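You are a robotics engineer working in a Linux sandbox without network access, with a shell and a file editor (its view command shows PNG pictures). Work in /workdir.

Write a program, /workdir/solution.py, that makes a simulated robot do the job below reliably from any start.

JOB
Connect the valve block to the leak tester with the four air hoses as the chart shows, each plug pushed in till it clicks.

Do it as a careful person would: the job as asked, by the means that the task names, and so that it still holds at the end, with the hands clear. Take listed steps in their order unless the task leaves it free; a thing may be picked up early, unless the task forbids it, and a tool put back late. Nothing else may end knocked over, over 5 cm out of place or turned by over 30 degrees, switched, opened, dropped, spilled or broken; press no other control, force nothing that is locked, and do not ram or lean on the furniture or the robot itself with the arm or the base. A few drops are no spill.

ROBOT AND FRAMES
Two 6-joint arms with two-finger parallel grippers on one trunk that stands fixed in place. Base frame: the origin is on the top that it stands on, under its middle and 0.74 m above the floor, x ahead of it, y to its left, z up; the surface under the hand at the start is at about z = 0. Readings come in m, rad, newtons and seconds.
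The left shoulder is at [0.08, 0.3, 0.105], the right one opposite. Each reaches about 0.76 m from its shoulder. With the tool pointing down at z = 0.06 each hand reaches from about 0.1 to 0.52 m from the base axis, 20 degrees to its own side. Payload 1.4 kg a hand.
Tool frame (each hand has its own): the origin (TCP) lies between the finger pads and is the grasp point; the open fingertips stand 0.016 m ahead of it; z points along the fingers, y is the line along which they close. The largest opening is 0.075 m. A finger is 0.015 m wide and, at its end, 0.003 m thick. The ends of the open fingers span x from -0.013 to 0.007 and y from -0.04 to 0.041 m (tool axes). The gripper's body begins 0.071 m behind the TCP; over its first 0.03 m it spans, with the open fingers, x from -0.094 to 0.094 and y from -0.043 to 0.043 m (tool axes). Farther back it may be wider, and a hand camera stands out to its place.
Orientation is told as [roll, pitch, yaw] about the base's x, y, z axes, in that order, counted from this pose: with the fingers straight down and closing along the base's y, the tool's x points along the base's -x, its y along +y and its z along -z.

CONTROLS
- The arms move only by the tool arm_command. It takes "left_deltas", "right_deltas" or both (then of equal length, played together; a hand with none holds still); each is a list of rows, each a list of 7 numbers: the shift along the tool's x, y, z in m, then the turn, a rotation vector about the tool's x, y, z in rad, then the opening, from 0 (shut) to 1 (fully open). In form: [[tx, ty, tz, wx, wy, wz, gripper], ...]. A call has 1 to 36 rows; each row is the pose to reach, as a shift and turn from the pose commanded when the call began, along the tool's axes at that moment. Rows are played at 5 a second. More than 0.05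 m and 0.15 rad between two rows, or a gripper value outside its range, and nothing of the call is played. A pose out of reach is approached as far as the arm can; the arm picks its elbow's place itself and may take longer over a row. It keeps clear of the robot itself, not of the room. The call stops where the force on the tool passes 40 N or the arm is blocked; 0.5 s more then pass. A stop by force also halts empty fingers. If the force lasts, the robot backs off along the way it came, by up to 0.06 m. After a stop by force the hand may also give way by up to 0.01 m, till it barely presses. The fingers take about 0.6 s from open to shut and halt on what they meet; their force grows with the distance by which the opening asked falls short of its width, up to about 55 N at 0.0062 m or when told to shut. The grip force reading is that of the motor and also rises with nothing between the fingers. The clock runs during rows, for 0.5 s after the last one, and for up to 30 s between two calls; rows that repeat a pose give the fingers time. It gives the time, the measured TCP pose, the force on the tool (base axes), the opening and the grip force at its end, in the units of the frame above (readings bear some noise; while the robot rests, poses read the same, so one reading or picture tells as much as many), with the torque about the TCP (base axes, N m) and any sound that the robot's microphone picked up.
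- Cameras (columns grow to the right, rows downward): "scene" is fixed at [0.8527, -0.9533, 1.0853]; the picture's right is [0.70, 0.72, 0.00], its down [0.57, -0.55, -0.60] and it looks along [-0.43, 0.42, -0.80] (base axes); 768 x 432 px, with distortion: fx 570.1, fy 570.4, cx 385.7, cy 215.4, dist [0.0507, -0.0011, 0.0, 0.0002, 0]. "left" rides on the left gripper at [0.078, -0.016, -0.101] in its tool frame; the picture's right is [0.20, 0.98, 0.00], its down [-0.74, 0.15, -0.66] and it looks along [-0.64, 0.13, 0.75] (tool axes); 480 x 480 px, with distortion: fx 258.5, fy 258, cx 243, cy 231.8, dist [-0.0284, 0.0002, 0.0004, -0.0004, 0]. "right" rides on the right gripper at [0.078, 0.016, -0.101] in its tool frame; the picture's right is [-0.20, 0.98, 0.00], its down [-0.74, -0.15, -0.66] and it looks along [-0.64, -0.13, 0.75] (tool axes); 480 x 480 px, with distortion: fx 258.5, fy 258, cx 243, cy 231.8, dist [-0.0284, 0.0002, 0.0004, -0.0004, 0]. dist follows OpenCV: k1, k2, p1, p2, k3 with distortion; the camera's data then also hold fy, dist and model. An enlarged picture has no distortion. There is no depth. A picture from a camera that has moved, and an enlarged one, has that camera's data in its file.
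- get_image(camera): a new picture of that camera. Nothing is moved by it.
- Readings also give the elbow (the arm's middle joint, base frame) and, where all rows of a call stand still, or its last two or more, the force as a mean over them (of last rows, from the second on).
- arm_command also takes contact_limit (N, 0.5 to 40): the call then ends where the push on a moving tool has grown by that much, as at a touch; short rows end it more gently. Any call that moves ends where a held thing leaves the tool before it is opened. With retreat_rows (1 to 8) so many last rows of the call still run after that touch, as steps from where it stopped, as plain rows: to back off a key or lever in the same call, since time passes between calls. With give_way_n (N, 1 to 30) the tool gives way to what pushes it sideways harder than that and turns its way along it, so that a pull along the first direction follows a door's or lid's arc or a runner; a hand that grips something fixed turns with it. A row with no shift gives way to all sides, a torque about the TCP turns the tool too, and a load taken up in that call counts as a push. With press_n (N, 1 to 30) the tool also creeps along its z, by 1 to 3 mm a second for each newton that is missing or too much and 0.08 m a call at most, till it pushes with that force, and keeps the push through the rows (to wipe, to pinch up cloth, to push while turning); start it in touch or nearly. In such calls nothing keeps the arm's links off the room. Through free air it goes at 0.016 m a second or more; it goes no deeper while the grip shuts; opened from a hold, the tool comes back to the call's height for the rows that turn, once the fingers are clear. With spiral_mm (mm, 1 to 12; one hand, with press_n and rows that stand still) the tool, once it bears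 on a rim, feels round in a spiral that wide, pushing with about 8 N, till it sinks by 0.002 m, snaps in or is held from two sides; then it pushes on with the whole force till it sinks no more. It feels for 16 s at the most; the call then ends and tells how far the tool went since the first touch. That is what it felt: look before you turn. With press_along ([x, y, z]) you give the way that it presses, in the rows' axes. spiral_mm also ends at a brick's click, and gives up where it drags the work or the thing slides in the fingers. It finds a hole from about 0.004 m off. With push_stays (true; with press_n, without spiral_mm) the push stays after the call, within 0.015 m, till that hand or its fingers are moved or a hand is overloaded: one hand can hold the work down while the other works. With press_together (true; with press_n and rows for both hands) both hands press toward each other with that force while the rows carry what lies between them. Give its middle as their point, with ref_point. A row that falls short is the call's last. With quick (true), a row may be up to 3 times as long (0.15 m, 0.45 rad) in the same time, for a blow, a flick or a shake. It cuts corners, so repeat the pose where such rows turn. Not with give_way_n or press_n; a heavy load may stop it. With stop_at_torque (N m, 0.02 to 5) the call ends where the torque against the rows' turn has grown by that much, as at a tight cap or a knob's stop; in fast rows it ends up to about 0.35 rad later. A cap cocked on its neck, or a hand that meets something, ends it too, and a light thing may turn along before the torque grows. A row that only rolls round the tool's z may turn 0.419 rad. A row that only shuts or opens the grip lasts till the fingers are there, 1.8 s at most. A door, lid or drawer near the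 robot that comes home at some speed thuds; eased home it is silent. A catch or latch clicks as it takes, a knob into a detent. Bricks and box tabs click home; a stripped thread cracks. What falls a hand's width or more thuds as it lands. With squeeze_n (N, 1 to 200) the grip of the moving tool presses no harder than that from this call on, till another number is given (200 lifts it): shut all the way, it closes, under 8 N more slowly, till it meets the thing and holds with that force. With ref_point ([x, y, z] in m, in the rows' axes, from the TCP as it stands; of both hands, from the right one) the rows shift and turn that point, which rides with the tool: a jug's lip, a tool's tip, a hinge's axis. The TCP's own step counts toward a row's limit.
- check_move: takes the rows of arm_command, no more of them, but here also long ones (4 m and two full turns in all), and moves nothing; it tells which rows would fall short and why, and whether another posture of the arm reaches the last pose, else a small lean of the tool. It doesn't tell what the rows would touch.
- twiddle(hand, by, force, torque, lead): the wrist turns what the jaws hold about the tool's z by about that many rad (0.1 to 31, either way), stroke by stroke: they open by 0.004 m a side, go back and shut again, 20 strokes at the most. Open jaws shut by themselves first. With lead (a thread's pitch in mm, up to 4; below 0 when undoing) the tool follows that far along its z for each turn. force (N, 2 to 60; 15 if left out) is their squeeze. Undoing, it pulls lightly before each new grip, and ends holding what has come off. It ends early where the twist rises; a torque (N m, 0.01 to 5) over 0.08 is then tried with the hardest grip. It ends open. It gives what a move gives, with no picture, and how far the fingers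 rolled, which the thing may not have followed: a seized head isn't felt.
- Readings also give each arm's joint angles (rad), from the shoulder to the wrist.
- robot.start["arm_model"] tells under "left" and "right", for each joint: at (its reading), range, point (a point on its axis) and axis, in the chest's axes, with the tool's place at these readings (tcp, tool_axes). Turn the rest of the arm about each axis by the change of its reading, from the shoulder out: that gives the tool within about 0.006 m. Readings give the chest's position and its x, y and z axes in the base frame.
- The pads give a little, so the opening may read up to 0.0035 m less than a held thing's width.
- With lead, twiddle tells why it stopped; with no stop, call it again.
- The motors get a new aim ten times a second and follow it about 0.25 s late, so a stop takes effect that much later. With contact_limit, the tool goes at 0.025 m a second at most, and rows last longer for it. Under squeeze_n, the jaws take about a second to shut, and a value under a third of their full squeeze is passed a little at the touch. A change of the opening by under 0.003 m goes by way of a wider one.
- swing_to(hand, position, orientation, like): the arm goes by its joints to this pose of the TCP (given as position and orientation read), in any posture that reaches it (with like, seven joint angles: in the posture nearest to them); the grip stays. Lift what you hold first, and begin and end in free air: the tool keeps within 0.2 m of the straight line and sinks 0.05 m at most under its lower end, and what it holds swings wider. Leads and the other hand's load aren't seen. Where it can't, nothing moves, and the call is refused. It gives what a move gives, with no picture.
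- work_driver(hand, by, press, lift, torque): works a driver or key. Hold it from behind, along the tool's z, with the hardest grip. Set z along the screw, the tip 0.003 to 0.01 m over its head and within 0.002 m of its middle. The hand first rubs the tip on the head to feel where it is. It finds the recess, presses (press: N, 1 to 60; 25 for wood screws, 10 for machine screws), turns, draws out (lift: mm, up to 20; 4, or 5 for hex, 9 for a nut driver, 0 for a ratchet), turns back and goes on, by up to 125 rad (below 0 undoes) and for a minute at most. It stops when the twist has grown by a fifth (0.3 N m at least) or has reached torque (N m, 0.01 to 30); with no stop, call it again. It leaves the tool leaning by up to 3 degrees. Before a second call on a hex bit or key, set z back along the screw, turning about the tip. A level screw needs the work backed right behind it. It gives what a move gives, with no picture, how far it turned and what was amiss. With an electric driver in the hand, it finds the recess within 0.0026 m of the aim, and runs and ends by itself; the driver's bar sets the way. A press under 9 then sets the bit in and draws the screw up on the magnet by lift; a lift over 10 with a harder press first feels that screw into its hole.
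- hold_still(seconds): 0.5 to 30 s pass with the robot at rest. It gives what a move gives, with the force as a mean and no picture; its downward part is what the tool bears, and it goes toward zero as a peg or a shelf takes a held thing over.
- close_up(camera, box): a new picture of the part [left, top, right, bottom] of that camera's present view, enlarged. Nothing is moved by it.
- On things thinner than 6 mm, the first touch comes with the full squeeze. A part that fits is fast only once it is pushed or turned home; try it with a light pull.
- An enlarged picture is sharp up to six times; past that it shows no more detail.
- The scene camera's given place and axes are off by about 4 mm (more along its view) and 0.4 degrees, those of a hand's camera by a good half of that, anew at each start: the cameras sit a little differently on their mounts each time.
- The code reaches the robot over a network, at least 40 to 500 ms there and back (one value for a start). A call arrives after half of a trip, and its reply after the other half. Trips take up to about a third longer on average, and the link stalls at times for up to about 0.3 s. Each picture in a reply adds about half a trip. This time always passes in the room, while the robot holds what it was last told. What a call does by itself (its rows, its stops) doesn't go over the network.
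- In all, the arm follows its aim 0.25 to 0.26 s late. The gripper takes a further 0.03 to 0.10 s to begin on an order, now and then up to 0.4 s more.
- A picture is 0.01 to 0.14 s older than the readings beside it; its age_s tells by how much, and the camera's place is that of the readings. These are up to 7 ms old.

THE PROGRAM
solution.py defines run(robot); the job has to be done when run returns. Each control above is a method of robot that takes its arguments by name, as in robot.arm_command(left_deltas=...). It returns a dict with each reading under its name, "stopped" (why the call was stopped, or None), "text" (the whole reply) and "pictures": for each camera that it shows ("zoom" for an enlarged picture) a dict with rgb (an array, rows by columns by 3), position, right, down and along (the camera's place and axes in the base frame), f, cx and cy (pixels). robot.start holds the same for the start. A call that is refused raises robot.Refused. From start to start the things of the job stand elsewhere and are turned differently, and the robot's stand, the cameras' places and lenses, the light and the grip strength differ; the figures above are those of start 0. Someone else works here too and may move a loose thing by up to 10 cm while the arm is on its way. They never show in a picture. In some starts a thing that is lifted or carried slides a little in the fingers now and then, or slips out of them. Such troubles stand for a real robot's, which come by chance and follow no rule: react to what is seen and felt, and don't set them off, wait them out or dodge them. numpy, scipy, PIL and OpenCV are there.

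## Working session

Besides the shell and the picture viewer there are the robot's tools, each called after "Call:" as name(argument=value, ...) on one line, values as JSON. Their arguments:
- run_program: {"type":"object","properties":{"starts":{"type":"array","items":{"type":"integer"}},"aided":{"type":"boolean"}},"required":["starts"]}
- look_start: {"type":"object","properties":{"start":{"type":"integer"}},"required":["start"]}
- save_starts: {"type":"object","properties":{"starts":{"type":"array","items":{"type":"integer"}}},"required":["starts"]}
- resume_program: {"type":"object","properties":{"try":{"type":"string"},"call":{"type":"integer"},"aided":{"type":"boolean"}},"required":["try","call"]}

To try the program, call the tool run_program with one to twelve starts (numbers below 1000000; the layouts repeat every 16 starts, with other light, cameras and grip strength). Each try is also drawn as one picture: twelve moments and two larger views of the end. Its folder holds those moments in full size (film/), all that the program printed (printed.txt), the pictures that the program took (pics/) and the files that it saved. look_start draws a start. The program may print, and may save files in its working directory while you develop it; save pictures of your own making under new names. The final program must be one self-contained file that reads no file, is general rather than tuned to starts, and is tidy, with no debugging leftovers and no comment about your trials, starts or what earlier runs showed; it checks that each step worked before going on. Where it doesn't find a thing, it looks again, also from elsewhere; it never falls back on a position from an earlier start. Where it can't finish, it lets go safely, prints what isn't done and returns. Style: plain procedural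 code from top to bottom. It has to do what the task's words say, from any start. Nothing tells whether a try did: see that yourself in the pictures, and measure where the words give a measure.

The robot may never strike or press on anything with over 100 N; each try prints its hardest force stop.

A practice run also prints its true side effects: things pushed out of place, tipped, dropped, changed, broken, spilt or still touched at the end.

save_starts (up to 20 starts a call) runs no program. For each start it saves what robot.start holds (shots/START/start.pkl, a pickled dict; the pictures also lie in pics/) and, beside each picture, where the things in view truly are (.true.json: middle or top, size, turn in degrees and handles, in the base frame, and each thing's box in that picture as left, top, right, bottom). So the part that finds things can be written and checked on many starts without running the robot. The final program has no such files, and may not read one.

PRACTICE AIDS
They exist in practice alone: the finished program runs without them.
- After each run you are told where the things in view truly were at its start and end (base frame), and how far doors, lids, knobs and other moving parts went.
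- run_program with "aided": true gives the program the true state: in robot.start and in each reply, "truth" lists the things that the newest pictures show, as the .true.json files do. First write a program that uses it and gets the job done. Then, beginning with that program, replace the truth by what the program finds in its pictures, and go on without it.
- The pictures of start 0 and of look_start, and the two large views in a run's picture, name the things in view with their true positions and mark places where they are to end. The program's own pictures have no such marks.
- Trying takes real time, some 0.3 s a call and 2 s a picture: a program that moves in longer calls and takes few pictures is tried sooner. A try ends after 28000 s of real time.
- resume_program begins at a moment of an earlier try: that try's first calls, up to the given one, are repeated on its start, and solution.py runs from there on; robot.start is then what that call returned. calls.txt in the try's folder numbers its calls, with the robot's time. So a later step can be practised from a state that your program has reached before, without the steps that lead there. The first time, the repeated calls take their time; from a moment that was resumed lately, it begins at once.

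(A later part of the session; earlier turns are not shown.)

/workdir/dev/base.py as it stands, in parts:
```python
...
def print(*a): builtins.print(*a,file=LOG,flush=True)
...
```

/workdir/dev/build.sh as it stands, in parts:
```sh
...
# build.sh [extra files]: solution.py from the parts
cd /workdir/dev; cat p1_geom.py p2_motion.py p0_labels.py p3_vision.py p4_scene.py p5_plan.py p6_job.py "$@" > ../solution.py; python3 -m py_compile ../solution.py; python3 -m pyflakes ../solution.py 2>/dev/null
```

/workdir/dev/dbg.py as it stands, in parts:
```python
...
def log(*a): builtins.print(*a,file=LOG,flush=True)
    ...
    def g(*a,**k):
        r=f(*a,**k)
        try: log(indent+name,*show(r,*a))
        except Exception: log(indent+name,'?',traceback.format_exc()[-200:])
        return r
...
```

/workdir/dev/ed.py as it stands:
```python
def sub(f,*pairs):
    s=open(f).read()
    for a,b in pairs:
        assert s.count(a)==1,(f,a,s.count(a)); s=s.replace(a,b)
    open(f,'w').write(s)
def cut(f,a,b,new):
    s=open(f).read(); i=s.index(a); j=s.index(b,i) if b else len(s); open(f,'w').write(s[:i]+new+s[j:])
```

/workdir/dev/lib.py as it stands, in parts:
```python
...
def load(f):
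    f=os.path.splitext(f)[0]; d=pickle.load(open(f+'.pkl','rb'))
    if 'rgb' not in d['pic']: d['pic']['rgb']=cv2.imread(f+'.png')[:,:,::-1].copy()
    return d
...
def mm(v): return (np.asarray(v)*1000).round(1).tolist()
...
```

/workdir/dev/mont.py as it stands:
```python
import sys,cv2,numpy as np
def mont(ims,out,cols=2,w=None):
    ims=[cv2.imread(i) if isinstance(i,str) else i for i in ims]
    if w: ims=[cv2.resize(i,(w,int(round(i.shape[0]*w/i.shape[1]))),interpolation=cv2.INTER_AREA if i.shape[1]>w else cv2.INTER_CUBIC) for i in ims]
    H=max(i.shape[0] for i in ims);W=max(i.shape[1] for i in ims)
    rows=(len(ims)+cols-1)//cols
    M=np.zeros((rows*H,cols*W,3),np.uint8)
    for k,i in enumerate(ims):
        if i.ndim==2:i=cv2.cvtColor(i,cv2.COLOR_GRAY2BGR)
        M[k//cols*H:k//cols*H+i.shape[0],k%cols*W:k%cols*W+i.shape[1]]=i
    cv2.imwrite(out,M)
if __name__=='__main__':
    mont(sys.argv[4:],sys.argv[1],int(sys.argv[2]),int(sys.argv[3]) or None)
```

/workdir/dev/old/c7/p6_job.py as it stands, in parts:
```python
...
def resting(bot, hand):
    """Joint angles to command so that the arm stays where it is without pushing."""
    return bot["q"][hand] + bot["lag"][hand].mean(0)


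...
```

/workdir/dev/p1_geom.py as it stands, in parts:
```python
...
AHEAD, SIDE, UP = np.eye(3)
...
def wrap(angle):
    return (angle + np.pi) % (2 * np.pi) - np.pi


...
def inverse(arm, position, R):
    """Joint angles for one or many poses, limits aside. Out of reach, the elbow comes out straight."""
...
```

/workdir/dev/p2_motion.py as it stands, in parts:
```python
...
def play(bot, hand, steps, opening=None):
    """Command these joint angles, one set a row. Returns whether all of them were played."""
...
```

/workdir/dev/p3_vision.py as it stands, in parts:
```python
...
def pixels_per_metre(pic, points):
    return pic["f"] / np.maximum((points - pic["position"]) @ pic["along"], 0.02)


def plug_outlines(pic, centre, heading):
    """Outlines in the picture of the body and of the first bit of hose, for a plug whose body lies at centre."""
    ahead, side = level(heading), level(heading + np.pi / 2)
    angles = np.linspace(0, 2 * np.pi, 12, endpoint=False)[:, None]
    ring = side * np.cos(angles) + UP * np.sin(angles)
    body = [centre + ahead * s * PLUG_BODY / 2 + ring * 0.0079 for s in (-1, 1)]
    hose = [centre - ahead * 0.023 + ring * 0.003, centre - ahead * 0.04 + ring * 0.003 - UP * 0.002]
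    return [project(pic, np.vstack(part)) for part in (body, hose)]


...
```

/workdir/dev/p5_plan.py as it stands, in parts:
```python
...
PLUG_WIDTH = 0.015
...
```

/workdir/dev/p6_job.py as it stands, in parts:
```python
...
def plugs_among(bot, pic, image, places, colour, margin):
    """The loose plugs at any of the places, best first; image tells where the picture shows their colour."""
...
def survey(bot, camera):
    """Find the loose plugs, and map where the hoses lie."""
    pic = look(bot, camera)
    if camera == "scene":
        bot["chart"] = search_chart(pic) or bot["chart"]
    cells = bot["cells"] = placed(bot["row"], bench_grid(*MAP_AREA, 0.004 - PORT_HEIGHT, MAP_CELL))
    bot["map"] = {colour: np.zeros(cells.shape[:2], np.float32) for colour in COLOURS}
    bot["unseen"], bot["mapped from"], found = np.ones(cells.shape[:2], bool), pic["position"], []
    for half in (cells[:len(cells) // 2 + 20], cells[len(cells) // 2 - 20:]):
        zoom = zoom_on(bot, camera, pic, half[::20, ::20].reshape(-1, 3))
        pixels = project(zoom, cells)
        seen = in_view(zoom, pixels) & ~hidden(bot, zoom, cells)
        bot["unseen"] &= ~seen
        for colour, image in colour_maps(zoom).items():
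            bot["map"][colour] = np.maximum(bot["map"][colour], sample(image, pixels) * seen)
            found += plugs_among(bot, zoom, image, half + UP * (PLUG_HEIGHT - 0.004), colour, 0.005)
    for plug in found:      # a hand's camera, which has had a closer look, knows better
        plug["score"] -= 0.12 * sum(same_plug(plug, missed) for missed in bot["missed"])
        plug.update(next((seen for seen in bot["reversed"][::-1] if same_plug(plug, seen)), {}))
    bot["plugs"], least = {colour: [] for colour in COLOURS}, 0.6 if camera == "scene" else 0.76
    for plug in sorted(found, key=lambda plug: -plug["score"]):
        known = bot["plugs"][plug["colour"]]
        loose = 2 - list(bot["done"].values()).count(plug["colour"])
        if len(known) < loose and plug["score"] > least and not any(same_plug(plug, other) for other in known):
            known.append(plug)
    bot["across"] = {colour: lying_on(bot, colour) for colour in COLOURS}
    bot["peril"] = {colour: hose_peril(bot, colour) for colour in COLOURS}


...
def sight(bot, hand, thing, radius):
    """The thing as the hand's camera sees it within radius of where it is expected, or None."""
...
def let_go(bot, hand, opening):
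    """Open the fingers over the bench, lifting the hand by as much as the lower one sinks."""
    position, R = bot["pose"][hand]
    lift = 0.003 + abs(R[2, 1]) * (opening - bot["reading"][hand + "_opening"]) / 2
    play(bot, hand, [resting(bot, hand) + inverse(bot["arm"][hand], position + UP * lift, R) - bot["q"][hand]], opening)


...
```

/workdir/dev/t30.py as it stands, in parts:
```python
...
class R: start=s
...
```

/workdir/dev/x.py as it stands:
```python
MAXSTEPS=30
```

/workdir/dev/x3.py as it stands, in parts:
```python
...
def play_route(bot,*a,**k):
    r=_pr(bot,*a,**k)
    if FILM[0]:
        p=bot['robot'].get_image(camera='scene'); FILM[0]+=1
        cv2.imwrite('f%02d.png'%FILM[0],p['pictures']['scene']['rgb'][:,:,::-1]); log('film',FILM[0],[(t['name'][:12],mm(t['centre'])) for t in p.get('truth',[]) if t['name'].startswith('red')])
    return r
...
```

```bash
cd /workdir/dev; ./step.sh 035_start138 6 1 | cut -c1-200; python3 - <<'E'
from lib import *
for f in sorted(glob.glob('../runs/035_start138/*_s.pkl')):
    d=pickle.load(open(f,'rb'))
    print(os.path.basename(f)[:3],[mm(t['centre']) for t in d['truth'] or [] if t['name']=='red hose plug' and abs(t['centre'][1]+0.254)<0.01],end=' ')
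E
```

```text
plan_step (((valve,3,green),move hose),right,cost 0.48 op 0.026,green [434.5,-233.0] -111 deg 0.00 b0.24,R(h,p,r)=[238.0,0.0,0.0],-> [473.1,-224.0,40.3] R(h,p,r)=[260.0,0
    #220 t=287.2 (9s) arm_c r n=9 [425.4,-232.2,64.8] F [-4.7,-1.4,-1.5] op 0.0262
  090_r sight green [455.0,-241.2] -111 deg 0.00 b0.24 (true,r,[325.0,-254.0,45.0],89)
    #222 t=288.7 (5s) arm_c r n=4 [447.5,-242.1,39.5] F [-4.6,0.1,0.2] op 0.026
  091_r sight green [455.0,-241.2] -111 deg 0.00 b0.24 (true,r,[325.0,-254.0,44.0],92)
    #224 t=289.9 (3s) arm_c r n=2 [458.5,-236.3,38.4] F [-4.9,-1.7,0.3] op 0.026
  092_r sight green [454.0,-240.8] -111 deg 0.00 b0.24 (true,r,[325.0,-254.0,44.0],92)
    #226 t=291.9 (7s) arm_c r n=6 [456.9,-238.8,17.9] F [0.0,-0.3,3.9] op 0.0261
    #227 t=292.7 (2s) arm_c r n=1 [456.8,-238.9,16.7] F [0.5,0.2,4.8] op 0.0261
    #228 t=294.4 (7s) arm_c r n=1 [456.0,-238.7,15.2] F [1.4,1.2,6.5] op 0.0052
  grip_on_bench True 0.0052 dz [0.2,-0.6,-0.8] F [1.4,1.2,6.5]
 take True
    #229 t=296.0 (7s) arm_c r n=5 [453.8,-238.9,81.1] F [-0.5,-0.4,-1.8] op 0.0052
    #230 t=298.1 (9s) arm_c r n=6 [469.9,-224.8,143.2] F [3.9,0.4,0.5] op 0.0052
    #231 t=300.3 (9s) arm_c r n=8 [477.3,-221.6,57.7] F [2.0,0.7,0.5] op 0.0052
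    #232 t=301.9 (6s) arm_c r n=5 [474.4,-222.6,39.7] F [-0.1,-1.2,1.4] op 0.0052
    #233 t=302.9 (3s) arm_c r n=1 [474.8,-222.6,39.8] F [0.0,0.1,1.0] op 0.0189
 lay_down None
    #234 t=304.2 (3s) arm_c r n=4 [474.2,-223.4,90.3] F [-0.9,-0.1,-1.4] op 0.0189
    #235 t=307.7 (3s) arm_c r n=12 [228.2,-296.2,201.0] F [0.9,0.8,2.0] op 0.0189
do_step True t=308 real=835 call=235
001 [] 005 [] 009 [] 014 [] 032 [[325.0, -254.0, 46.0]] 034 [[325.0, -254.0, 46.0]] 039 [[325.0, -254.0, 46.0]] 041 [[325.0, -254.0, 46.0]] 058 [[325.0, -254.0, 46.0]] 060 [[325.0, -254.0, 46.0]] 085 [[325.0, -254.0, 46.0]] 087 [[325.0, -254.0, 46.0]] 093 [[325.0, -254.0, 45.0]] 095 [[325.0, -254.0, 45.0]] 100 [[325.0, -254.0, 45.0]] 102 [[325.0, -254.0, 45.0]] 119 [[325.0, -254.0, 45.0]] 121 [[325.0, -254.0, 45.0]] 139 [[325.0, -254.0, 45.0]] 141 [[325.0, -254.0, 45.0]] 159 [[325.0, -254.0, 45.0]] 161 [[325.0, -254.0, 45.0]] 165 [[325.0, -254.0, 45.0]] 167 [[325.0, -254.0, 45.0]] 171 [[325.0, -254.0, 45.0]] 173 [[325.0, -254.0, 45.0]] 177 [[325.0, -254.0, 45.0]] 179 [[325.0, -254.0, 45.0]] 183 [[325.0, -254.0, 45.0]] 185 [[325.0, -254.0, 45.0]] 188 [[325.0, -254.0, 45.0]] 194 [[325.0, -254.0, 45.0]] 200 [[325.0, -254.0, 45.0]] 208 [[325.0, -254.0, 45.0]] 210 [[325.0, -254.0, 45.0]] 234 [[325.0, -254.0, 45.0]] 236 [[325.0, -254.0, 45.0]] 257 [[325.0, -254.0, 45.0]] 267 [[325.0, -254.0, 45.0]] 277 [[325.0, -254.0, 45.0]] 279 [[325.0, -254.0, 45.0]] 
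```

```bash
cd /workdir/dev; nproc; cat t50.py | head -40; cat > t61.py <<'E'
from lib import *
import re
from multiprocessing import Pool
cv2.setNumThreads(1)
def surveys(run):
    pics=[]; out=[]; last=None
    for l in open(run+'/log.txt'):
        m=re.match(r'\s+#(\d+) pic (\S+) ',l)
        if m: pics.append(m.group(2))
        if l.startswith('survey scene') and l!=last: out.append([run+'/'+p for p in pics[-3:]]); last=l
    return out
_fp=find_plugs
def closed(mmr):
    def f(pic,image,places):
        if len(places) and mmr:
            r=int(round(mmr*1e-3*np.median(pixels_per_metre(pic,places))))
            image=cv2.morphologyEx(image,cv2.MORPH_CLOSE,cv2.getStructuringElement(cv2.MORPH_ELLIPSE,(2*r+1,2*r+1)))
        return _fp(pic,image,places)
    return f
def one(names):
    D=[load(n) for n in names]; d=D[0]; res={}
    T=[t for t in d['truth'] or [] if t['name'].endswith('hose plug') and 0<t['centre'][2]<0.02]
    for mmr in (0,2,3):
        globals()['find_plugs']=closed(mmr); it=iter(D)
        globals()['look']=lambda bot,c,box=None: next(it)['pic']
        globals()['search_chart']=lambda p:None; globals()['lying_on']=lambda b,c:[]
        bot=dict(row=d['row'],chart=d['chart'],done=d['done'],missed=[],reversed=[])
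        survey(bot,'scene'); P=[p for v in bot['plugs'].values() for p in v]; R=[]; used=[]
        for t in T:
            near=[p for p in P if t['name'].startswith(p['colour']) and np.linalg.norm((p['centre']-t['centre'])[:2])<0.025]
            used+=[id(p) for p in near]
            R.append((t['name'][0],t['centre'],near[0]['score'] if near else 0,near[0]['heading'] if near else None,np.linalg.norm((near[0]['centre']-t['centre'])[:2]) if near else None))
        res[mmr]=(R,[(p['colour'],mm(p['centre']),round(p['score'],2)) for p in P if id(p) not in used])
    return names[0],res
S=[s for r in sorted(glob.glob('../runs/03[05]_*')) for s in surveys(r)]
with Pool(os.cpu_count()) as pool: out=pool.map(one,S)
pickle.dump(out,open('t61.pkl','wb'))
for mmr in (0,2,3):
    sc=np.array([r[2] for n,res in out for r in res[mmr][0]]); F=[f for n,res in out for f in res[mmr][1]]
    err=[r[4] for n,res in out for r in res[mmr][0] if r[4] is not None]
    flips=sum(abs(wrap(a[3]-b[3]))>0.5 for n,res in out for a,b in zip(res[0][0],res[mmr][0]) if a[3] is not None and b[3] is not None)
    print(mmr,len(sc),'missed',(sc==0).sum(),'<0.7',((sc>0)&(sc<0.7)).sum(),'<0.75',((sc>0)&(sc<0.75)).sum(),'false',len(F),sorted(f[2] for f in F)[-8:],'err',np.mean(err).round(4),'flips',flips)
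E
time python3 t61.py
```

```text
2
from t30 import *
import subprocess
# replan every move step of the runs, with the history of that run; print old and new
for run in sys.argv[1:]:
    run,*only=run.split(':'); steps=[]; cam=None
    for l in open('../runs/%s/log.txt'%run):
        l=l.replace("'","")
        if l.startswith('survey'): cam=l.split()[1]
        m=re.match(r'plan_step \(\(\((\w+), (\d), (\w+)\), ([\w ]+)\), (\w+), cost (\S+) op \S+ \w+ \[(\S+), (\S+)\] (\S+) deg (\S+) b(\S+), R\(h,p,r\)=\[(\S+), (\S+), (\S+)\], (.*)',l)
        if m: steps.append(dict(g=m.groups(),cam=cam,ok=None))
        if l.startswith('do_step') and steps: steps[-1]['ok']='True' in l
    tries=[];moved=None
    for n,s_ in enumerate(steps,1):
        g=s_['g']; job=(g[0],int(g[1]),g[2])
        if s_['cam']=='scene' and (str(n) in only if only else g[3]!='plug in'):
            bot=at_step(run,n); bot.update(tries=list(tries),moved=moved); t=time.time(); r=replan(bot)
            lay=[float(x) for x in re.findall(r'-?[\d.]+',g[14].replace('->',''))]
            old='%s%d %s %s %s (%s,%s,%d) b%s'%(g[0][0],int(g[1])+1,g[2][0],g[3][-4:],g[4][0],g[6][:-2],g[7][:-2],float(g[8])%360,g[10][2:])
            if len(lay)>3: old+='>(%.0f,%.0f,%.0f)'%(lay[0],lay[1],(lay[3]-180*(abs(wrap(np.radians(float(g[11])-float(g[8]))))>np.pi/2))%360)
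            if r:
                th=r[2]['thing']; new='%s%d %s %s %s b%02d'%(r[0][0][0],r[0][1]+1,r[0][2][0],r[1][-4:],r[2]['hand'][0],th['behind']*100)
                if r[0]!=job: new+=' (%.0f,%.0f,%.0f)'%(*th['centre'][:2]*1000,np.degrees(th['heading'])%360)
                if r[1]!='plug in': new+='>(%.0f,%.0f,%.0f)'%(*r[3][-1][0][:2]*1000,(pose_s(r[3][-1][1])[0]-np.degrees(r[2]['flip']))%360)
            else: new=None
            print(run[-2:],n,old,'|',new,'%.0fs'%(time.time()-t),flush=True)
        tries.append((job,g[3]))
        if s_['ok']: moved=None if g[3]=='plug in' else jobmultiprocessing.pool.RemoteTraceback: 
"""
Traceback (most recent call last):
  File "/workdir/dev/t61.py", line 28, in one
    survey(bot,'scene'); P=[p for v in bot['plugs'].values() for p in v]; R=[]; used=[]
    ~~~~~~^^^^^^^^^^^^^
  File "p6_job", line 79, in survey
  File "p3_vision", line 6, in look
    def load(f):
    
  File "p2_motion", line 42, in call
KeyError: 'robot'
"""

The above exception was the direct cause of the following exception:

Traceback (most recent call last):
  File "/workdir/dev/t61.py", line 36, in <module>
    with Pool(os.cpu_count()) as pool: out=pool.map(one,S)
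                                           ~~~~~~~~^^^^^^^
KeyError: 'robot'

real	0m0.798s
user	0m1.015s
sys	0m0.120s
```

```bash
cd /workdir/dev; sed -i "s/globals()\[/lib.__dict__[/g; 1a import lib" t61.py; time OMP_NUM_THREADS=1 OPENBLAS_NUM_THREADS=1 python3 t61.py
```

```text
Still running in the background as job /tmp/bash_jobs.1000/50f3f08b8449 (pid 10655).
```

```bash
ps aux | grep t61 | head; cat /tmp/bash_jobs.1000/50f3f08b8449/stdout /tmp/bash_jobs.1000/50f3f08b8449/stderr
```

```text
agent    10878  0.0  0.0   4320  2608 ?        S    07:09   0:00 grep t61
```

```bash
cat /tmp/bash_jobs.1000/50f3f08b8449/stdout /tmp/bash_jobs.1000/50f3f08b8449/stderr; cd /workdir/dev; python3 - <<'E'
import pickle,numpy as np
out=pickle.load(open('t61.pkl','rb')); print(len(out))
wrap=lambda a:(a+np.pi)%(2*np.pi)-np.pi
for n,res in out:
    for a,b,c in zip(res[0][0],res[2][0],res[3][0]):
        if (a[2]==0)!=(b[2]==0) or (a[2]==0)!=(c[2]==0) or (a[3] is not None and b[3] is not None and abs(wrap(a[3]-b[3]))>0.5):
            print(n[8:],a[0],a[1][:2],*['%.2f/%s'%(r[2],r[3] and int(np.degrees(r[3]))) for r in(a,b,c)])
E
```

```text
0 1350 missed 37 <0.7 25 <0.75 66 false 3 [0.63, 0.93, 0.94] err 0.0095 flips 0
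2 1350 missed 28 <0.7 11 <0.75 46 false 3 [0.63, 0.93, 0.94] err 0.0096 flips 0
3 1350 missed 20 <0.7 9 <0.75 21 false 3 [0.62, 0.93, 0.94] err 0.0096 flips 0

real	27m24.962s
user	52m30.047s
sys	0m10.923s
314
035_start124/038_s g [0.273, 0.036] 0.00/None 0.65/141 0.67/141
035_start124/041_s g [0.273, 0.036] 0.00/None 0.65/141 0.67/141
035_start124/047_s g [0.273, 0.036] 0.00/None 0.65/141 0.67/141
035_start124/053_s g [0.273, 0.036] 0.00/None 0.65/141 0.67/141
035_start129/032_s g [0.444, 0.025] 0.00/None 0.85/94 0.92/94
035_start129/053_s g [0.444, 0.025] 0.00/None 0.85/94 0.92/94
035_start138/087_s g [0.49, 0.128] 0.00/None 0.00/None 0.77/92
035_start138/121_s g [0.499, 0.148] 0.00/None 0.00/None 0.79/86
035_start138/141_s g [0.505, 0.147] 0.00/None 0.00/None 0.78/86
035_start138/161_s g [0.507, 0.128] 0.00/None 0.00/None 0.77/88
035_start140/040_s g [0.272, 0.01] 0.00/None 0.00/None 0.73/169
035_start140/043_s g [0.272, 0.01] 0.00/None 0.00/None 0.73/169
035_start140/055_s g [0.272, 0.01] 0.00/None 0.00/None 0.73/169
035_start140/138_s b [0.352, -0.06] 0.00/None 0.75/94 0.78/94
035_start140/158_s b [0.352, -0.06] 0.00/None 0.73/94 0.77/276
035_start140/166_s b [0.351, -0.061] 0.00/None 0.72/279 0.75/279
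035_start145/126_s g [0.448, 0.015] 0.00/None 0.00/None 0.74/109
```

```bash
cd /workdir/dev; cat > t62.py <<'E'
from lib import *
import lib,re
from multiprocessing import Pool
cv2.setNumThreads(1)
def sights(run):
    pics=[]; out=[]; col=None
    for l in open(run+'/log.txt'):
        l=l.replace("'","")
        m=re.match(r'\s+#(\d+) pic (\S+) ',l)
        if m: pics.append(m.group(2))
        m=re.match(r'plan_step \(\(\((\w+), (\d), (\w+)\), ([\w ]+)\), (\w+), cost (\S+) op \S+ \w+ \[(\S+), (\S+)\] (\S+) deg (\S+) b(\S+),',l)
        if m: g=m.groups(); col=g[2] if g[10]=='0.00' and g[3]!='haul' else None; c=np.array([float(g[6])/1000,float(g[7])/1000,0.0075]); first=True
        if l.startswith('  sight ') and col:
            sc=0 if 'None' in l else float(l.split()[6])
            if sc<0.86 or hash(pics[-1])%12==0: out.append((run+'/'+pics[-1],col,c,sc))
    return out
_fp=find_plugs
def closed(mmr):
    def f(pic,image,places):
        if len(places) and mmr:
            r=int(round(mmr*1e-3*np.median(pixels_per_metre(pic,places))))
            image=cv2.morphologyEx(image,cv2.MORPH_CLOSE,cv2.getStructuringElement(cv2.MORPH_ELLIPSE,(2*r+1,2*r+1)))
        return _fp(pic,image,places)
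    return f
def one(a):
    name,col,c,sc=a; d=load(name); res=[]
    for mmr in (0,3):
        lib.find_plugs=closed(mmr); lib.look=lambda bot,c,box=None: d['pic']
        bot=dict(row=d['row'],chart=d['chart'],done=d['done'])
        res.append(sight(bot,'x',dict(centre=c,colour=col,width=PLUG_WIDTH),0.05))
    return name,col,res
S=[s for r in sorted(glob.glob('../runs/03[05]_*')+glob.glob('../runs/02[5-9]_*')) for s in sights(r)]; print(len(S),flush=True)
with Pool(2) as pool: out=pool.map(one,S)
both=[(n,c,a,b) for n,c,(a,b) in out if a and b]
print('score',np.mean([a['score'] for n,c,a,b in both]),np.mean([b['score'] for n,c,a,b in both]),'shift',np.percentile([np.linalg.norm(a['centre']-b['centre']) for n,c,a,b in both],[50,90,99]))
for n,c,(a,b) in out:
    if bool(a)!=bool(b) or (a and (abs(wrap(a['heading']-b['heading']))>0.15 or np.linalg.norm(a['centre']-b['centre'])>0.002)):
        print(n[8:],c,*[t and '%s %d %.2f'%(mm(t['centre'][:2]),np.degrees(t['heading']),t['score']) for t in (a,b)])
E
time OMP_NUM_THREADS=1 OPENBLAS_NUM_THREADS=1 timeout 560 python3 t62.py
```

```text
170
score 0.8815529856242632 0.8909370820773276 shift [0.00014737 0.00058348 0.00113661]
025_start79/215_r yellow None [433.3, -553.5] 249 0.71
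025_start79/227_r yellow None [443.8, -513.2] 81 0.70
025_start79/228_r yellow None [437.2, -547.9] 239 0.73
025_start79/255_r yellow None [450.6, -529.6] 259 0.72
025_start79/287_r yellow None [492.5, -489.7] 279 0.74
025_start79/332_r yellow None [489.2, -499.6] 283 0.72
025_start79/333_r yellow None [490.3, -500.0] 274 0.80
025_start79/377_r yellow [492.9, -470.6] 107 0.70 [496.0, -484.1] 285 0.73
025_start79/378_r yellow None [494.0, -468.5] 109 0.77
real	1m36.915s
user	3m2.249s
sys	0m3.206s
```

```bash
cd /workdir/dev; cat > fix14.py <<'E'
from ed import *
sub('p3_vision.py',('''def plug_outlines(pic, centre, heading):''','''def without_glare(pic, image, point):
    """A colour map in which the stripes are filled that glare leaves on plugs about as far off as the point."""
    size = 2 * round(0.003 * pixels_per_metre(pic, point)) + 1
    return cv2.morphologyEx(image, cv2.MORPH_CLOSE, cv2.getStructuringElement(cv2.MORPH_ELLIPSE, (size, size)))


def plug_outlines(pic, centre, heading):'''))
sub('p6_job.py',('''            found += plugs_among(bot, zoom, image, half''','''            if camera == "scene":
                image = without_glare(zoom, image, half.mean((0, 1)))
            found += plugs_among(bot, zoom, image, half'''),
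('''    play(bot, hand, [resting(bot, hand) + inverse(bot["arm"][hand], position + UP * lift, R) - bot["q"][hand]], opening)
''','''    lifting = inverse(bot["arm"][hand], position + UP * lift, R) - bot["q"][hand]
    play_route(bot, hand, [resting(bot, hand) + lifting], opening)
'''))
E
python3 fix14.py; python3 - <<'E'
from lib import *
import lib
D=[load('../runs/035_start138/'+n) for n in('161_s','162_sz','163_sz')]; it=iter(D); d=D[0]
lib.look=lambda bot,c,box=None: next(it)['pic']
bot=dict(row=d['row'],chart=d['chart'],done=d['done'],missed=[],reversed=[]); survey(bot,'scene'); print(bot['plugs'])
E
./build.sh dbg.py x.py
```

```text
{'red': [], 'yellow': [], 'green': [{'score': 0.9701297283172607, 'centre': array([ 0.37548777, -0.41928849,  0.0075    ]), 'heading': np.float64(3.8920842319473548), 'colour': 'green', 'width': 0.015, 'behind': 0}, {'score': 0.7710497379302979, 'centre': array([0.50748103, 0.14032762, 0.0075    ]), 'heading': np.float64(1.53588974175501), 'colour': 'green', 'width': 0.015, 'behind': 0}], 'blue': []}
```

Call:
run_program(starts=[144,132,133,134,135,141,142,154,152,139,143,172], aided=true)

```text
start 144: the program ran to its end; ended at 658 s after 449 calls; force stops 0; side effects: none; picture: runs/036_start144/film.png
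truly, at the start (base frame, m): blue air hose middle [0.467, -0.223, 0.004]; blue hose plug middle [0.424, -0.528, 0.008], turned 178.0 degrees; blue hose plug middle [0.462, 0.086, 0.008], turned -157.0 degrees; red air hose middle [0.433, -0.186, 0.005]; red hose plug middle [0.512, -0.483, 0.008], turned 41.0 degrees; red hose plug middle [0.392, 0.119, 0.008], turned -171.0 degrees; yellow air hose middle [0.335, -0.406, 0.004]; yellow hose plug middle [0.319, -0.715, 0.008], turned -179.0 degrees; yellow hose plug middle [0.35, -0.096, 0.008], turned -180.0 degrees; green air hose middle [0.529, -0.272, 0.004]; green hose plug middle [0.52, -0.582, 0.008], turned -165.0 degrees; green hose plug middle [0.535, 0.038, 0.008], turned -164.0 degrees; hose chart middle [0.072, -0.74, 0.133], turned 83.0 degrees
truly, at the end (base frame, m): blue air hose middle [0.469, -0.325, 0.022]; blue hose plug middle [0.325, -0.484, 0.045], turned -91.0 degrees; blue hose plug middle [0.325, -0.162, 0.045], turned 89.0 degrees; red air hose middle [0.474, -0.331, 0.026]; red hose plug middle [0.325, -0.438, 0.045], turned -91.0 degrees; red hose plug middle [0.325, -0.254, 0.045], turned -88.0 degrees; yellow air hose middle [0.47, -0.281, 0.023]; yellow hose plug middle [0.325, -0.392, 0.045], turned 89.0 degrees; yellow hose plug middle [0.325, -0.116, 0.045], turned 89.0 degrees; green air hose middle [0.48, -0.288, 0.024]; green hose plug middle [0.325, -0.346, 0.045], turned -95.0 degrees; green hose plug middle [0.325, -0.208, 0.045], turned 86.0 degrees
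All four hoses are connected.

start 132: the program ran to its end; ended at 473 s after 390 calls; force stops 0; side effects: none; picture: runs/036_start132/film.png
truly, at the start (base frame, m): blue air hose middle [0.419, -0.246, 0.004]; blue hose plug middle [0.448, -0.554, 0.008], turned -171.0 degrees; blue hose plug middle [0.39, 0.063, 0.008], turned -169.0 degrees; red air hose middle [0.575, -0.341, 0.004]; red hose plug middle [0.58, -0.652, 0.008], turned -178.0 degrees; red hose plug middle [0.572, -0.032, 0.008], turned -177.0 degrees; yellow air hose middle [0.352, -0.441, 0.004]; yellow hose plug middle [0.345, -0.75, 0.008], turned -177.0 degrees; yellow hose plug middle [0.357, -0.13, 0.008], turned -178.0 degrees; green air hose middle [0.481, -0.391, 0.004]; green hose plug middle [0.457, -0.7, 0.008], turned 180.0 degrees; green hose plug middle [0.504, -0.082, 0.008], turned -179.0 degrees; hose chart middle [0.084, -0.735, 0.133], turned 93.0 degrees
truly, at the end (base frame, m): blue air hose middle [0.467, -0.311, 0.02]; blue hose plug middle [0.325, -0.484, 0.045], turned -92.0 degrees; blue hose plug middle [0.325, -0.162, 0.045], turned 91.0 degrees; red air hose middle [0.475, -0.324, 0.024]; red hose plug middle [0.325, -0.438, 0.045], turned -91.0 degrees; red hose plug middle [0.325, -0.254, 0.045], turned -83.0 degrees; yellow air hose middle [0.471, -0.277, 0.021]; yellow hose plug middle [0.325, -0.392, 0.045], turned -91.0 degrees; yellow hose plug middle [0.325, -0.116, 0.045], turned -91.0 degrees; green air hose middle [0.482, -0.287, 0.024]; green hose plug middle [0.325, -0.346, 0.045], turned 97.0 degrees; green hose plug middle [0.325, -0.208, 0.045], turned 157.0 degrees
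All four hoses are connected.

start 133: the program ran to its end; ended at 538 s after 455 calls; force stops 0; side effects: none; picture: runs/036_start133/film.png
truly, at the start (base frame, m): blue air hose middle [0.35, -0.232, 0.004]; blue hose plug middle [0.341, -0.542, 0.008], turned -178.0 degrees; blue hose plug middle [0.361, 0.078, 0.008], turned -176.0 degrees; red air hose middle [0.58, -0.381, 0.004]; red hose plug middle [0.589, -0.691, 0.008], turned -177.0 degrees; red hose plug middle [0.573, -0.071, 0.008], turned -176.0 degrees; yellow air hose middle [0.391, -0.301, 0.004]; yellow hose plug middle [0.35, -0.608, 0.008], turned 176.0 degrees; yellow hose plug middle [0.431, 0.007, 0.008], turned 176.0 degrees; green air hose middle [0.479, -0.324, 0.004]; green hose plug middle [0.466, -0.633, 0.008], turned -178.0 degrees; green hose plug middle [0.492, -0.014, 0.008], turned -177.0 degrees
truly, at the end (base frame, m): blue air hose middle [0.464, -0.33, 0.022]; blue hose plug middle [0.325, -0.484, 0.045], turned 90.0 degrees; blue hose plug middle [0.325, -0.162, 0.045], turned 92.0 degrees; red air hose middle [0.479, -0.322, 0.028]; red hose plug middle [0.325, -0.438, 0.045], turned -90.0 degrees; red hose plug middle [0.325, -0.254, 0.045], turned -90.0 degrees; yellow air hose middle [0.469, -0.284, 0.023]; yellow hose plug middle [0.325, -0.392, 0.045], turned 90.0 degrees; yellow hose plug middle [0.325, -0.116, 0.045], turned 89.0 degrees; green air hose middle [0.482, -0.288, 0.025]; green hose plug middle [0.325, -0.346, 0.045], turned -102.0 degrees; green hose plug middle [0.325, -0.208, 0.045], turned 90.0 degrees
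All four hoses are connected.

start 134: the program ran to its end; ended at 512 s after 462 calls; force stops 0; side effects: none; picture: runs/036_start134/film.png
truly, at the start (base frame, m): blue air hose middle [0.461, -0.236, 0.004]; blue hose plug middle [0.441, -0.546, 0.008], turned -180.0 degrees; blue hose plug middle [0.482, 0.073, 0.008], turned -177.0 degrees; red air hose middle [0.566, -0.395, 0.004]; red hose plug middle [0.555, -0.705, 0.008], turned 179.0 degrees; red hose plug middle [0.58, -0.086, 0.008], turned 180.0 degrees; yellow air hose middle [0.383, -0.409, 0.008]; yellow hose plug middle [0.414, -0.717, 0.008], turned -172.0 degrees; yellow hose plug middle [0.374, -0.098, 0.008], turned 1.0 degrees; green air hose middle [0.395, -0.388, 0.004]; green hose plug middle [0.335, -0.691, 0.008], turned 175.0 degrees; green hose plug middle [0.434, -0.08, 0.008], turned -169.0 degrees
truly, at the end (base frame, m): blue air hose middle [0.468, -0.328, 0.02]; blue hose plug middle [0.325, -0.484, 0.045], turned -91.0 degrees; blue hose plug middle [0.325, -0.162, 0.045], turned 90.0 degrees; red air hose middle [0.476, -0.323, 0.023]; red hose plug middle [0.325, -0.438, 0.045], turned -95.0 degrees; red hose plug middle [0.325, -0.254, 0.045], turned -88.0 degrees; yellow air hose middle [0.473, -0.265, 0.026]; yellow hose plug middle [0.325, -0.392, 0.045], turned 90.0 degrees; yellow hose plug middle [0.325, -0.116, 0.045], turned 90.0 degrees; green air hose middle [0.48, -0.296, 0.027]; green hose plug middle [0.325, -0.346, 0.045], turned -88.0 degrees; green hose plug middle [0.325, -0.208, 0.045], turned 90.0 degrees; hose chart middle [0.041, -0.696, 0.133], turned 96.0 degrees
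All four hoses are connected.

start 135: the program ran to its end; ended at 610 s after 455 calls; force stops 0; side effects: none; picture: runs/036_start135/film.png
truly, at the start (base frame, m): blue air hose middle [0.351, -0.221, 0.006]; blue hose plug middle [0.343, -0.531, 0.008], turned -178.0 degrees; blue hose plug middle [0.38, 0.088, 0.008], turned -3.0 degrees; red air hose middle [0.578, -0.302, 0.004]; red hose plug middle [0.559, -0.612, 0.008], turned 178.0 degrees; red hose plug middle [0.6, 0.007, 0.008], turned 178.0 degrees; yellow air hose middle [0.388, -0.323, 0.004]; yellow hose plug middle [0.398, -0.631, 0.008], turned -168.0 degrees; yellow hose plug middle [0.335, -0.019, 0.008], turned -103.0 degrees; green air hose middle [0.474, -0.171, 0.004]; green hose plug middle [0.489, -0.48, 0.008], turned -173.0 degrees; green hose plug middle [0.458, 0.139, 0.008], turned -171.0 degrees; hose chart middle [0.048, -0.713, 0.133], turned 93.0 degrees
truly, at the end (base frame, m): blue air hose middle [0.459, -0.327, 0.023]; blue hose plug middle [0.325, -0.484, 0.045], turned 89.0 degrees; blue hose plug middle [0.325, -0.162, 0.045], turned 90.0 degrees; red air hose middle [0.471, -0.305, 0.023]; red hose plug middle [0.325, -0.438, 0.045], turned -95.0 degrees; red hose plug middle [0.325, -0.254, 0.045], turned -88.0 degrees; yellow air hose middle [0.471, -0.259, 0.02]; yellow hose plug middle [0.325, -0.392, 0.045], turned -89.0 degrees; yellow hose plug middle [0.325, -0.116, 0.045], turned -89.0 degrees; green air hose middle [0.482, -0.285, 0.026]; green hose plug middle [0.325, -0.346, 0.045], turned -92.0 degrees; green hose plug middle [0.325, -0.208, 0.045], turned -87.0 degrees
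All four hoses are connected.

start 141: the program ran to its end; ended at 736 s after 551 calls; force stops 0; side effects: none; picture: runs/036_start141/film.png
truly, at the start (base frame, m): blue air hose middle [0.384, -0.198, 0.004]; blue hose plug middle [0.444, -0.498, 0.008], turned -172.0 degrees; blue hose plug middle [0.324, 0.103, 0.008], turned -167.0 degrees; red air hose middle [0.568, -0.38, 0.004]; red hose plug middle [0.552, -0.69, 0.008], turned 178.0 degrees; red hose plug middle [0.586, -0.071, 0.008], turned 179.0 degrees; yellow air hose middle [0.366, -0.277, 0.006]; yellow hose plug middle [0.441, -0.577, 0.008], turned 91.0 degrees; yellow hose plug middle [0.318, 0.028, 0.009], turned 93.0 degrees; green air hose middle [0.385, -0.377, 0.006]; green hose plug middle [0.356, -0.684, 0.009], turned 89.0 degrees; green hose plug middle [0.477, -0.084, 0.008], turned 8.0 degrees; hose chart middle [0.125, -0.701, 0.133], turned 105.0 degrees
truly, at the end (base frame, m): blue air hose middle [0.467, -0.31, 0.021]; blue hose plug middle [0.325, -0.484, 0.045], turned -90.0 degrees; blue hose plug middle [0.325, -0.162, 0.045], turned 91.0 degrees; red air hose middle [0.473, -0.312, 0.024]; red hose plug middle [0.325, -0.438, 0.045], turned -91.0 degrees; red hose plug middle [0.325, -0.254, 0.045], turned -87.0 degrees; yellow air hose middle [0.468, -0.266, 0.025]; yellow hose plug middle [0.325, -0.392, 0.045], turned -89.0 degrees; yellow hose plug middle [0.325, -0.116, 0.045], turned -91.0 degrees; green air hose middle [0.473, -0.289, 0.026]; green hose plug middle [0.325, -0.346, 0.045], turned 90.0 degrees; green hose plug middle [0.325, -0.208, 0.045], turned -90.0 degrees; hose chart middle [0.125, -0.701, 0.133], turned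 105.0 degrees
All four hoses are connected.

start 142: the program ran to its end; ended at 546 s after 435 calls; force stops 0; side effects: none; picture: runs/036_start142/film.png
truly, at the start (base frame, m): blue air hose middle [0.45, -0.304, 0.004]; blue hose plug middle [0.448, -0.614, 0.008], turned -168.0 degrees; blue hose plug middle [0.464, 0.006, 0.008], turned -173.0 degrees; red air hose middle [0.483, -0.442, 0.004]; red hose plug middle [0.47, -0.752, 0.008], turned -164.0 degrees; red hose plug middle [0.485, -0.131, 0.008], turned -170.0 degrees; yellow air hose middle [0.352, -0.274, 0.004]; yellow hose plug middle [0.327, -0.581, 0.008], turned 174.0 degrees; yellow hose plug middle [0.349, 0.036, 0.008], turned -173.0 degrees; green air hose middle [0.512, -0.252, 0.004]; green hose plug middle [0.522, -0.562, 0.008], turned -174.0 degrees; green hose plug middle [0.501, 0.058, 0.008], turned -172.0 degrees; hose chart middle [0.014, -0.717, 0.133], turned 103.0 degrees
truly, at the end (base frame, m): blue air hose middle [0.467, -0.33, 0.022]; blue hose plug middle [0.325, -0.484, 0.045], turned 90.0 degrees; blue hose plug middle [0.325, -0.162, 0.045], turned 91.0 degrees; red air hose middle [0.48, -0.342, 0.025]; red hose plug middle [0.325, -0.438, 0.045], turned 89.0 degrees; red hose plug middle [0.325, -0.254, 0.045], turned 90.0 degrees; yellow air hose middle [0.471, -0.276, 0.023]; yellow hose plug middle [0.325, -0.392, 0.045], turned 91.0 degrees; yellow hose plug middle [0.325, -0.117, 0.045], turned 88.0 degrees; green air hose middle [0.48, -0.3, 0.025]; green hose plug middle [0.325, -0.346, 0.045], turned -94.0 degrees; green hose plug middle [0.325, -0.208, 0.045], turned -89.0 degrees
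All four hoses are connected.

start 154: the program ran to its end; ended at 600 s after 485 calls; force stops 0; side effects: none; picture: runs/036_start154/film.png
truly, at the start (base frame, m): blue air hose middle [0.377, -0.304, 0.007]; blue hose plug middle [0.333, -0.606, 0.009], turned -15.0 degrees; blue hose plug middle [0.325, -0.006, 0.008], turned -158.0 degrees; red air hose middle [0.51, -0.355, 0.005]; red hose plug middle [0.464, -0.657, 0.008], turned 173.0 degrees; red hose plug middle [0.542, -0.048, 0.008], turned 179.0 degrees; yellow air hose middle [0.487, -0.433, 0.007]; yellow hose plug middle [0.525, -0.734, 0.008], turned -172.0 degrees; yellow hose plug middle [0.373, -0.16, 0.008], turned 45.0 degrees; green air hose middle [0.44, -0.183, 0.005]; green hose plug middle [0.342, -0.469, 0.008], turned -45.0 degrees; green hose plug middle [0.472, 0.123, 0.008], turned -180.0 degrees; hose chart middle [0.008, -0.667, 0.133], turned 91.0 degrees
truly, at the end (base frame, m): blue air hose middle [0.464, -0.303, 0.024]; blue hose plug middle [0.325, -0.484, 0.045], turned -87.0 degrees; blue hose plug middle [0.325, -0.162, 0.045], turned -90.0 degrees; red air hose middle [0.461, -0.285, 0.03]; red hose plug middle [0.325, -0.438, 0.045], turned 91.0 degrees; red hose plug middle [0.325, -0.254, 0.045], turned -89.0 degrees; yellow air hose middle [0.473, -0.259, 0.024]; yellow hose plug middle [0.325, -0.392, 0.045], turned -92.0 degrees; yellow hose plug middle [0.325, -0.116, 0.044], turned -84.0 degrees; green air hose middle [0.465, -0.243, 0.031]; green hose plug middle [0.325, -0.346, 0.045], turned 90.0 degrees; green hose plug middle [0.325, -0.208, 0.045], turned 90.0 degrees; hose chart middle [0.008, -0.667, 0.133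], turned 91.0 degrees
All four hoses are connected.

start 152: the program ran to its end; ended at 592 s after 444 calls; force stops 0; side effects: none; picture: runs/036_start152/film.png
truly, at the start (base frame, m): blue air hose middle [0.459, -0.336, 0.005]; blue hose plug middle [0.483, -0.644, 0.008], turned -145.0 degrees; blue hose plug middle [0.465, -0.029, 0.008], turned -179.0 degrees; red air hose middle [0.489, -0.4, 0.005]; red hose plug middle [0.444, -0.705, 0.008], turned 174.0 degrees; red hose plug middle [0.562, -0.101, 0.008], turned -14.0 degrees; yellow air hose middle [0.394, -0.303, 0.004]; yellow hose plug middle [0.388, -0.613, 0.008], turned -177.0 degrees; green air hose middle [0.448, -0.338, 0.007]; green hose plug middle [0.427, -0.647, 0.008], turned -3.0 degrees; green hose plug middle [0.502, -0.038, 0.008], turned 150.0 degrees; hose chart middle [-0.009, -0.639, 0.133], turned 79.0 degrees
truly, at the end (base frame, m): blue air hose middle [0.469, -0.318, 0.023]; blue hose plug middle [0.325, -0.484, 0.045], turned 91.0 degrees; blue hose plug middle [0.325, -0.162, 0.045], turned 90.0 degrees; red air hose middle [0.478, -0.336, 0.026]; red hose plug middle [0.325, -0.438, 0.045], turned -91.0 degrees; red hose plug middle [0.325, -0.254, 0.045], turned -90.0 degrees; yellow air hose middle [0.423, -0.304, 0.025]; yellow hose plug middle [0.325, -0.392, 0.045], turned -30.0 degrees; yellow hose plug middle [0.325, -0.116, 0.045], turned -89.0 degrees; green air hose middle [0.479, -0.298, 0.024]; green hose plug middle [0.325, -0.346, 0.045], turned -93.0 degrees; green hose plug middle [0.325, -0.208, 0.045], turned 91.0 degrees; hose chart middle [-0.009, -0.639, 0.133], turned 79.0 degrees
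All four hoses are connected.

start 139: the program ran to its end; ended at 703 s after 436 calls; force stops 0; side effects: none; picture: runs/036_start139/film.png
truly, at the start (base frame, m): blue air hose middle [0.411, -0.335, 0.005]; blue hose plug middle [0.332, -0.632, 0.008], turned 72.0 degrees; blue hose plug middle [0.474, -0.032, 0.008], turned 172.0 degrees; red air hose middle [0.504, -0.195, 0.004]; red hose plug middle [0.437, -0.495, 0.008], turned -166.0 degrees; red hose plug middle [0.582, 0.102, 0.008], turned -175.0 degrees; yellow air hose middle [0.365, -0.447, 0.004]; yellow hose plug middle [0.36, -0.757, 0.008], turned -180.0 degrees; yellow hose plug middle [0.37, -0.136, 0.008], turned -172.0 degrees; green air hose middle [0.53, -0.273, 0.005]; green hose plug middle [0.484, -0.578, 0.008], turned -175.0 degrees; green hose plug middle [0.521, 0.035, 0.008], turned 67.0 degrees
truly, at the end (base frame, m): blue air hose middle [0.466, -0.308, 0.02]; blue hose plug middle [0.325, -0.484, 0.045], turned -90.0 degrees; blue hose plug middle [0.325, -0.162, 0.045], turned 90.0 degrees; red air hose middle [0.476, -0.314, 0.022]; red hose plug middle [0.325, -0.438, 0.045], turned 96.0 degrees; red hose plug middle [0.325, -0.254, 0.045], turned -88.0 degrees; yellow air hose middle [0.472, -0.271, 0.021]; yellow hose plug middle [0.325, -0.392, 0.045], turned -91.0 degrees; yellow hose plug middle [0.325, -0.116, 0.045], turned 90.0 degrees; green air hose middle [0.481, -0.29, 0.024]; green hose plug middle [0.325, -0.346, 0.045], turned -95.0 degrees; green hose plug middle [0.325, -0.208, 0.045], turned -88.0 degrees
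All four hoses are connected.

start 143: the program ran to its end; ended at 638 s after 494 calls; force stops 0; side effects: none; picture: runs/036_start143/film.png
truly, at the start (base frame, m): blue air hose middle [0.415, -0.319, 0.004]; blue hose plug middle [0.391, -0.628, 0.008], turned -169.0 degrees; blue hose plug middle [0.464, -0.013, 0.008], turned -175.0 degrees; red air hose middle [0.521, -0.429, 0.004]; red hose plug middle [0.596, -0.729, 0.008], turned -155.0 degrees; red hose plug middle [0.451, -0.127, 0.008], turned -83.0 degrees; yellow air hose middle [0.36, -0.4, 0.004]; yellow hose plug middle [0.379, -0.708, 0.008], turned -179.0 degrees; yellow hose plug middle [0.34, -0.09, 0.008], turned -174.0 degrees; green air hose middle [0.53, -0.332, 0.005]; green hose plug middle [0.502, -0.638, 0.008], turned 77.0 degrees; green hose plug middle [0.511, -0.024, 0.008], turned -9.0 degrees; hose chart middle [0.018, -0.683, 0.133], turned 76.0 degrees
truly, at the end (base frame, m): blue air hose middle [0.465, -0.313, 0.02]; blue hose plug middle [0.325, -0.484, 0.045], turned -92.0 degrees; blue hose plug middle [0.325, -0.162, 0.045], turned 90.0 degrees; red air hose middle [0.479, -0.325, 0.024]; red hose plug middle [0.325, -0.438, 0.045], turned 92.0 degrees; red hose plug middle [0.325, -0.254, 0.045], turned 90.0 degrees; yellow air hose middle [0.464, -0.285, 0.025]; yellow hose plug middle [0.325, -0.392, 0.045], turned -90.0 degrees; yellow hose plug middle [0.325, -0.116, 0.045], turned 91.0 degrees; green air hose middle [0.482, -0.288, 0.023]; green hose plug middle [0.325, -0.346, 0.045], turned 117.0 degrees; green hose plug middle [0.325, -0.208, 0.045], turned 89.0 degrees; hose chart middle [0.018, -0.683, 0.133], turned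 76.0 degrees
All four hoses are connected.

start 172: the program ran to its end; ended at 813 s after 552 calls; force stops 0; side effects: none; picture: runs/036_start172/film.png
truly, at the start (base frame, m): blue air hose middle [0.408, -0.361, 0.004]; blue hose plug middle [0.448, -0.662, 0.008], turned -178.0 degrees; blue hose plug middle [0.356, -0.06, 0.008], turned -174.0 degrees; red air hose middle [0.485, -0.367, 0.005]; red hose plug middle [0.484, -0.676, 0.008], turned -176.0 degrees; red hose plug middle [0.509, -0.059, 0.008], turned 87.0 degrees; yellow air hose middle [0.418, -0.288, 0.005]; yellow hose plug middle [0.389, -0.593, 0.008], turned -34.0 degrees; yellow hose plug middle [0.405, 0.016, 0.008], turned -154.0 degrees; green air hose middle [0.487, -0.172, 0.004]; green hose plug middle [0.527, -0.474, 0.008], turned -175.0 degrees; green hose plug middle [0.441, 0.129, 0.008], turned -175.0 degrees; hose chart middle [0.08, -0.63, 0.133], turned 94.0 degrees
truly, at the end (base frame, m): blue air hose middle [0.469, -0.323, 0.021]; blue hose plug middle [0.325, -0.484, 0.045], turned -92.0 degrees; blue hose plug middle [0.325, -0.162, 0.045], turned -91.0 degrees; red air hose middle [0.473, -0.332, 0.027]; red hose plug middle [0.325, -0.438, 0.045], turned -93.0 degrees; red hose plug middle [0.325, -0.254, 0.045], turned -88.0 degrees; yellow air hose middle [0.471, -0.272, 0.025]; yellow hose plug middle [0.325, -0.392, 0.045], turned 90.0 degrees; yellow hose plug middle [0.325, -0.116, 0.045], turned 89.0 degrees; green air hose middle [0.478, -0.284, 0.026]; green hose plug middle [0.325, -0.346, 0.045], turned -96.0 degrees; green hose plug middle [0.325, -0.208, 0.045], turned 83.0 degrees; hose chart middle [0.08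, -0.63, 0.133], turned 94.0 degrees
All four hoses are connected.
```

```bash
cd /workdir/dev; mkdir -p old/c14; cp p*.py old/c14/; ./st.sh $(cd ../runs; ls -d 036_*) | grep "==\|FAIL\|!\|{\|nolabel\|haul\|CRASH\|^-" | cut -c1-150; grep -c "^press_again" ../runs/036_*/log.txt | grep -v ":0"; grep -h "hardest press" ../runs/03[056]_*/log.txt | grep -o "hardest press[^']*" | sort | uniq -c | sort -k1,1nr | head -5
```

```text
== 036_start132
== 036_start133
== 036_start134
== 036_start135
 3 t1 r in r c0.44 (330,55,122) b00 [122 3 10]>10 g nolabel P OK t=193 =128
== 036_start139
== 036_start141
 3 t1 r in r c5.40 (319,81,117) b00 [123 3 10]>12 g!0.0 FAIL t=156 =97
10 t2 g in r c0.13 (315,61,294) b00 [299 3 -5]>17 FAIL t=500 =358
== 036_start142
== 036_start143
== 036_start144
 2 v4 g in r c2.28 (542,-508,286) b00 [267 3 -10]>-12 g!0.0116 FAIL t=100 =50
== 036_start152
 4 v4 g in r c0.66 (430,-650,270) b00 [250 3 -5]>-12 g nolabel P OK t=247 =170
 6 v1 b in r c0.48 (493,-637,257) b00 [252 3 -15]>-12 g nolabel P OK t=370 =270
== 036_start154
 8 v1 b in r c0.21 (339,-604,253) b00 [243 3 5]>-12 g nolabel nolabel P OK t=394 =308
== 036_start172
11 t3 b in r c0.44 (301,-8,133) b00 [143 3 0]>20 g P! nolabel P! P OK t=808 =547
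```

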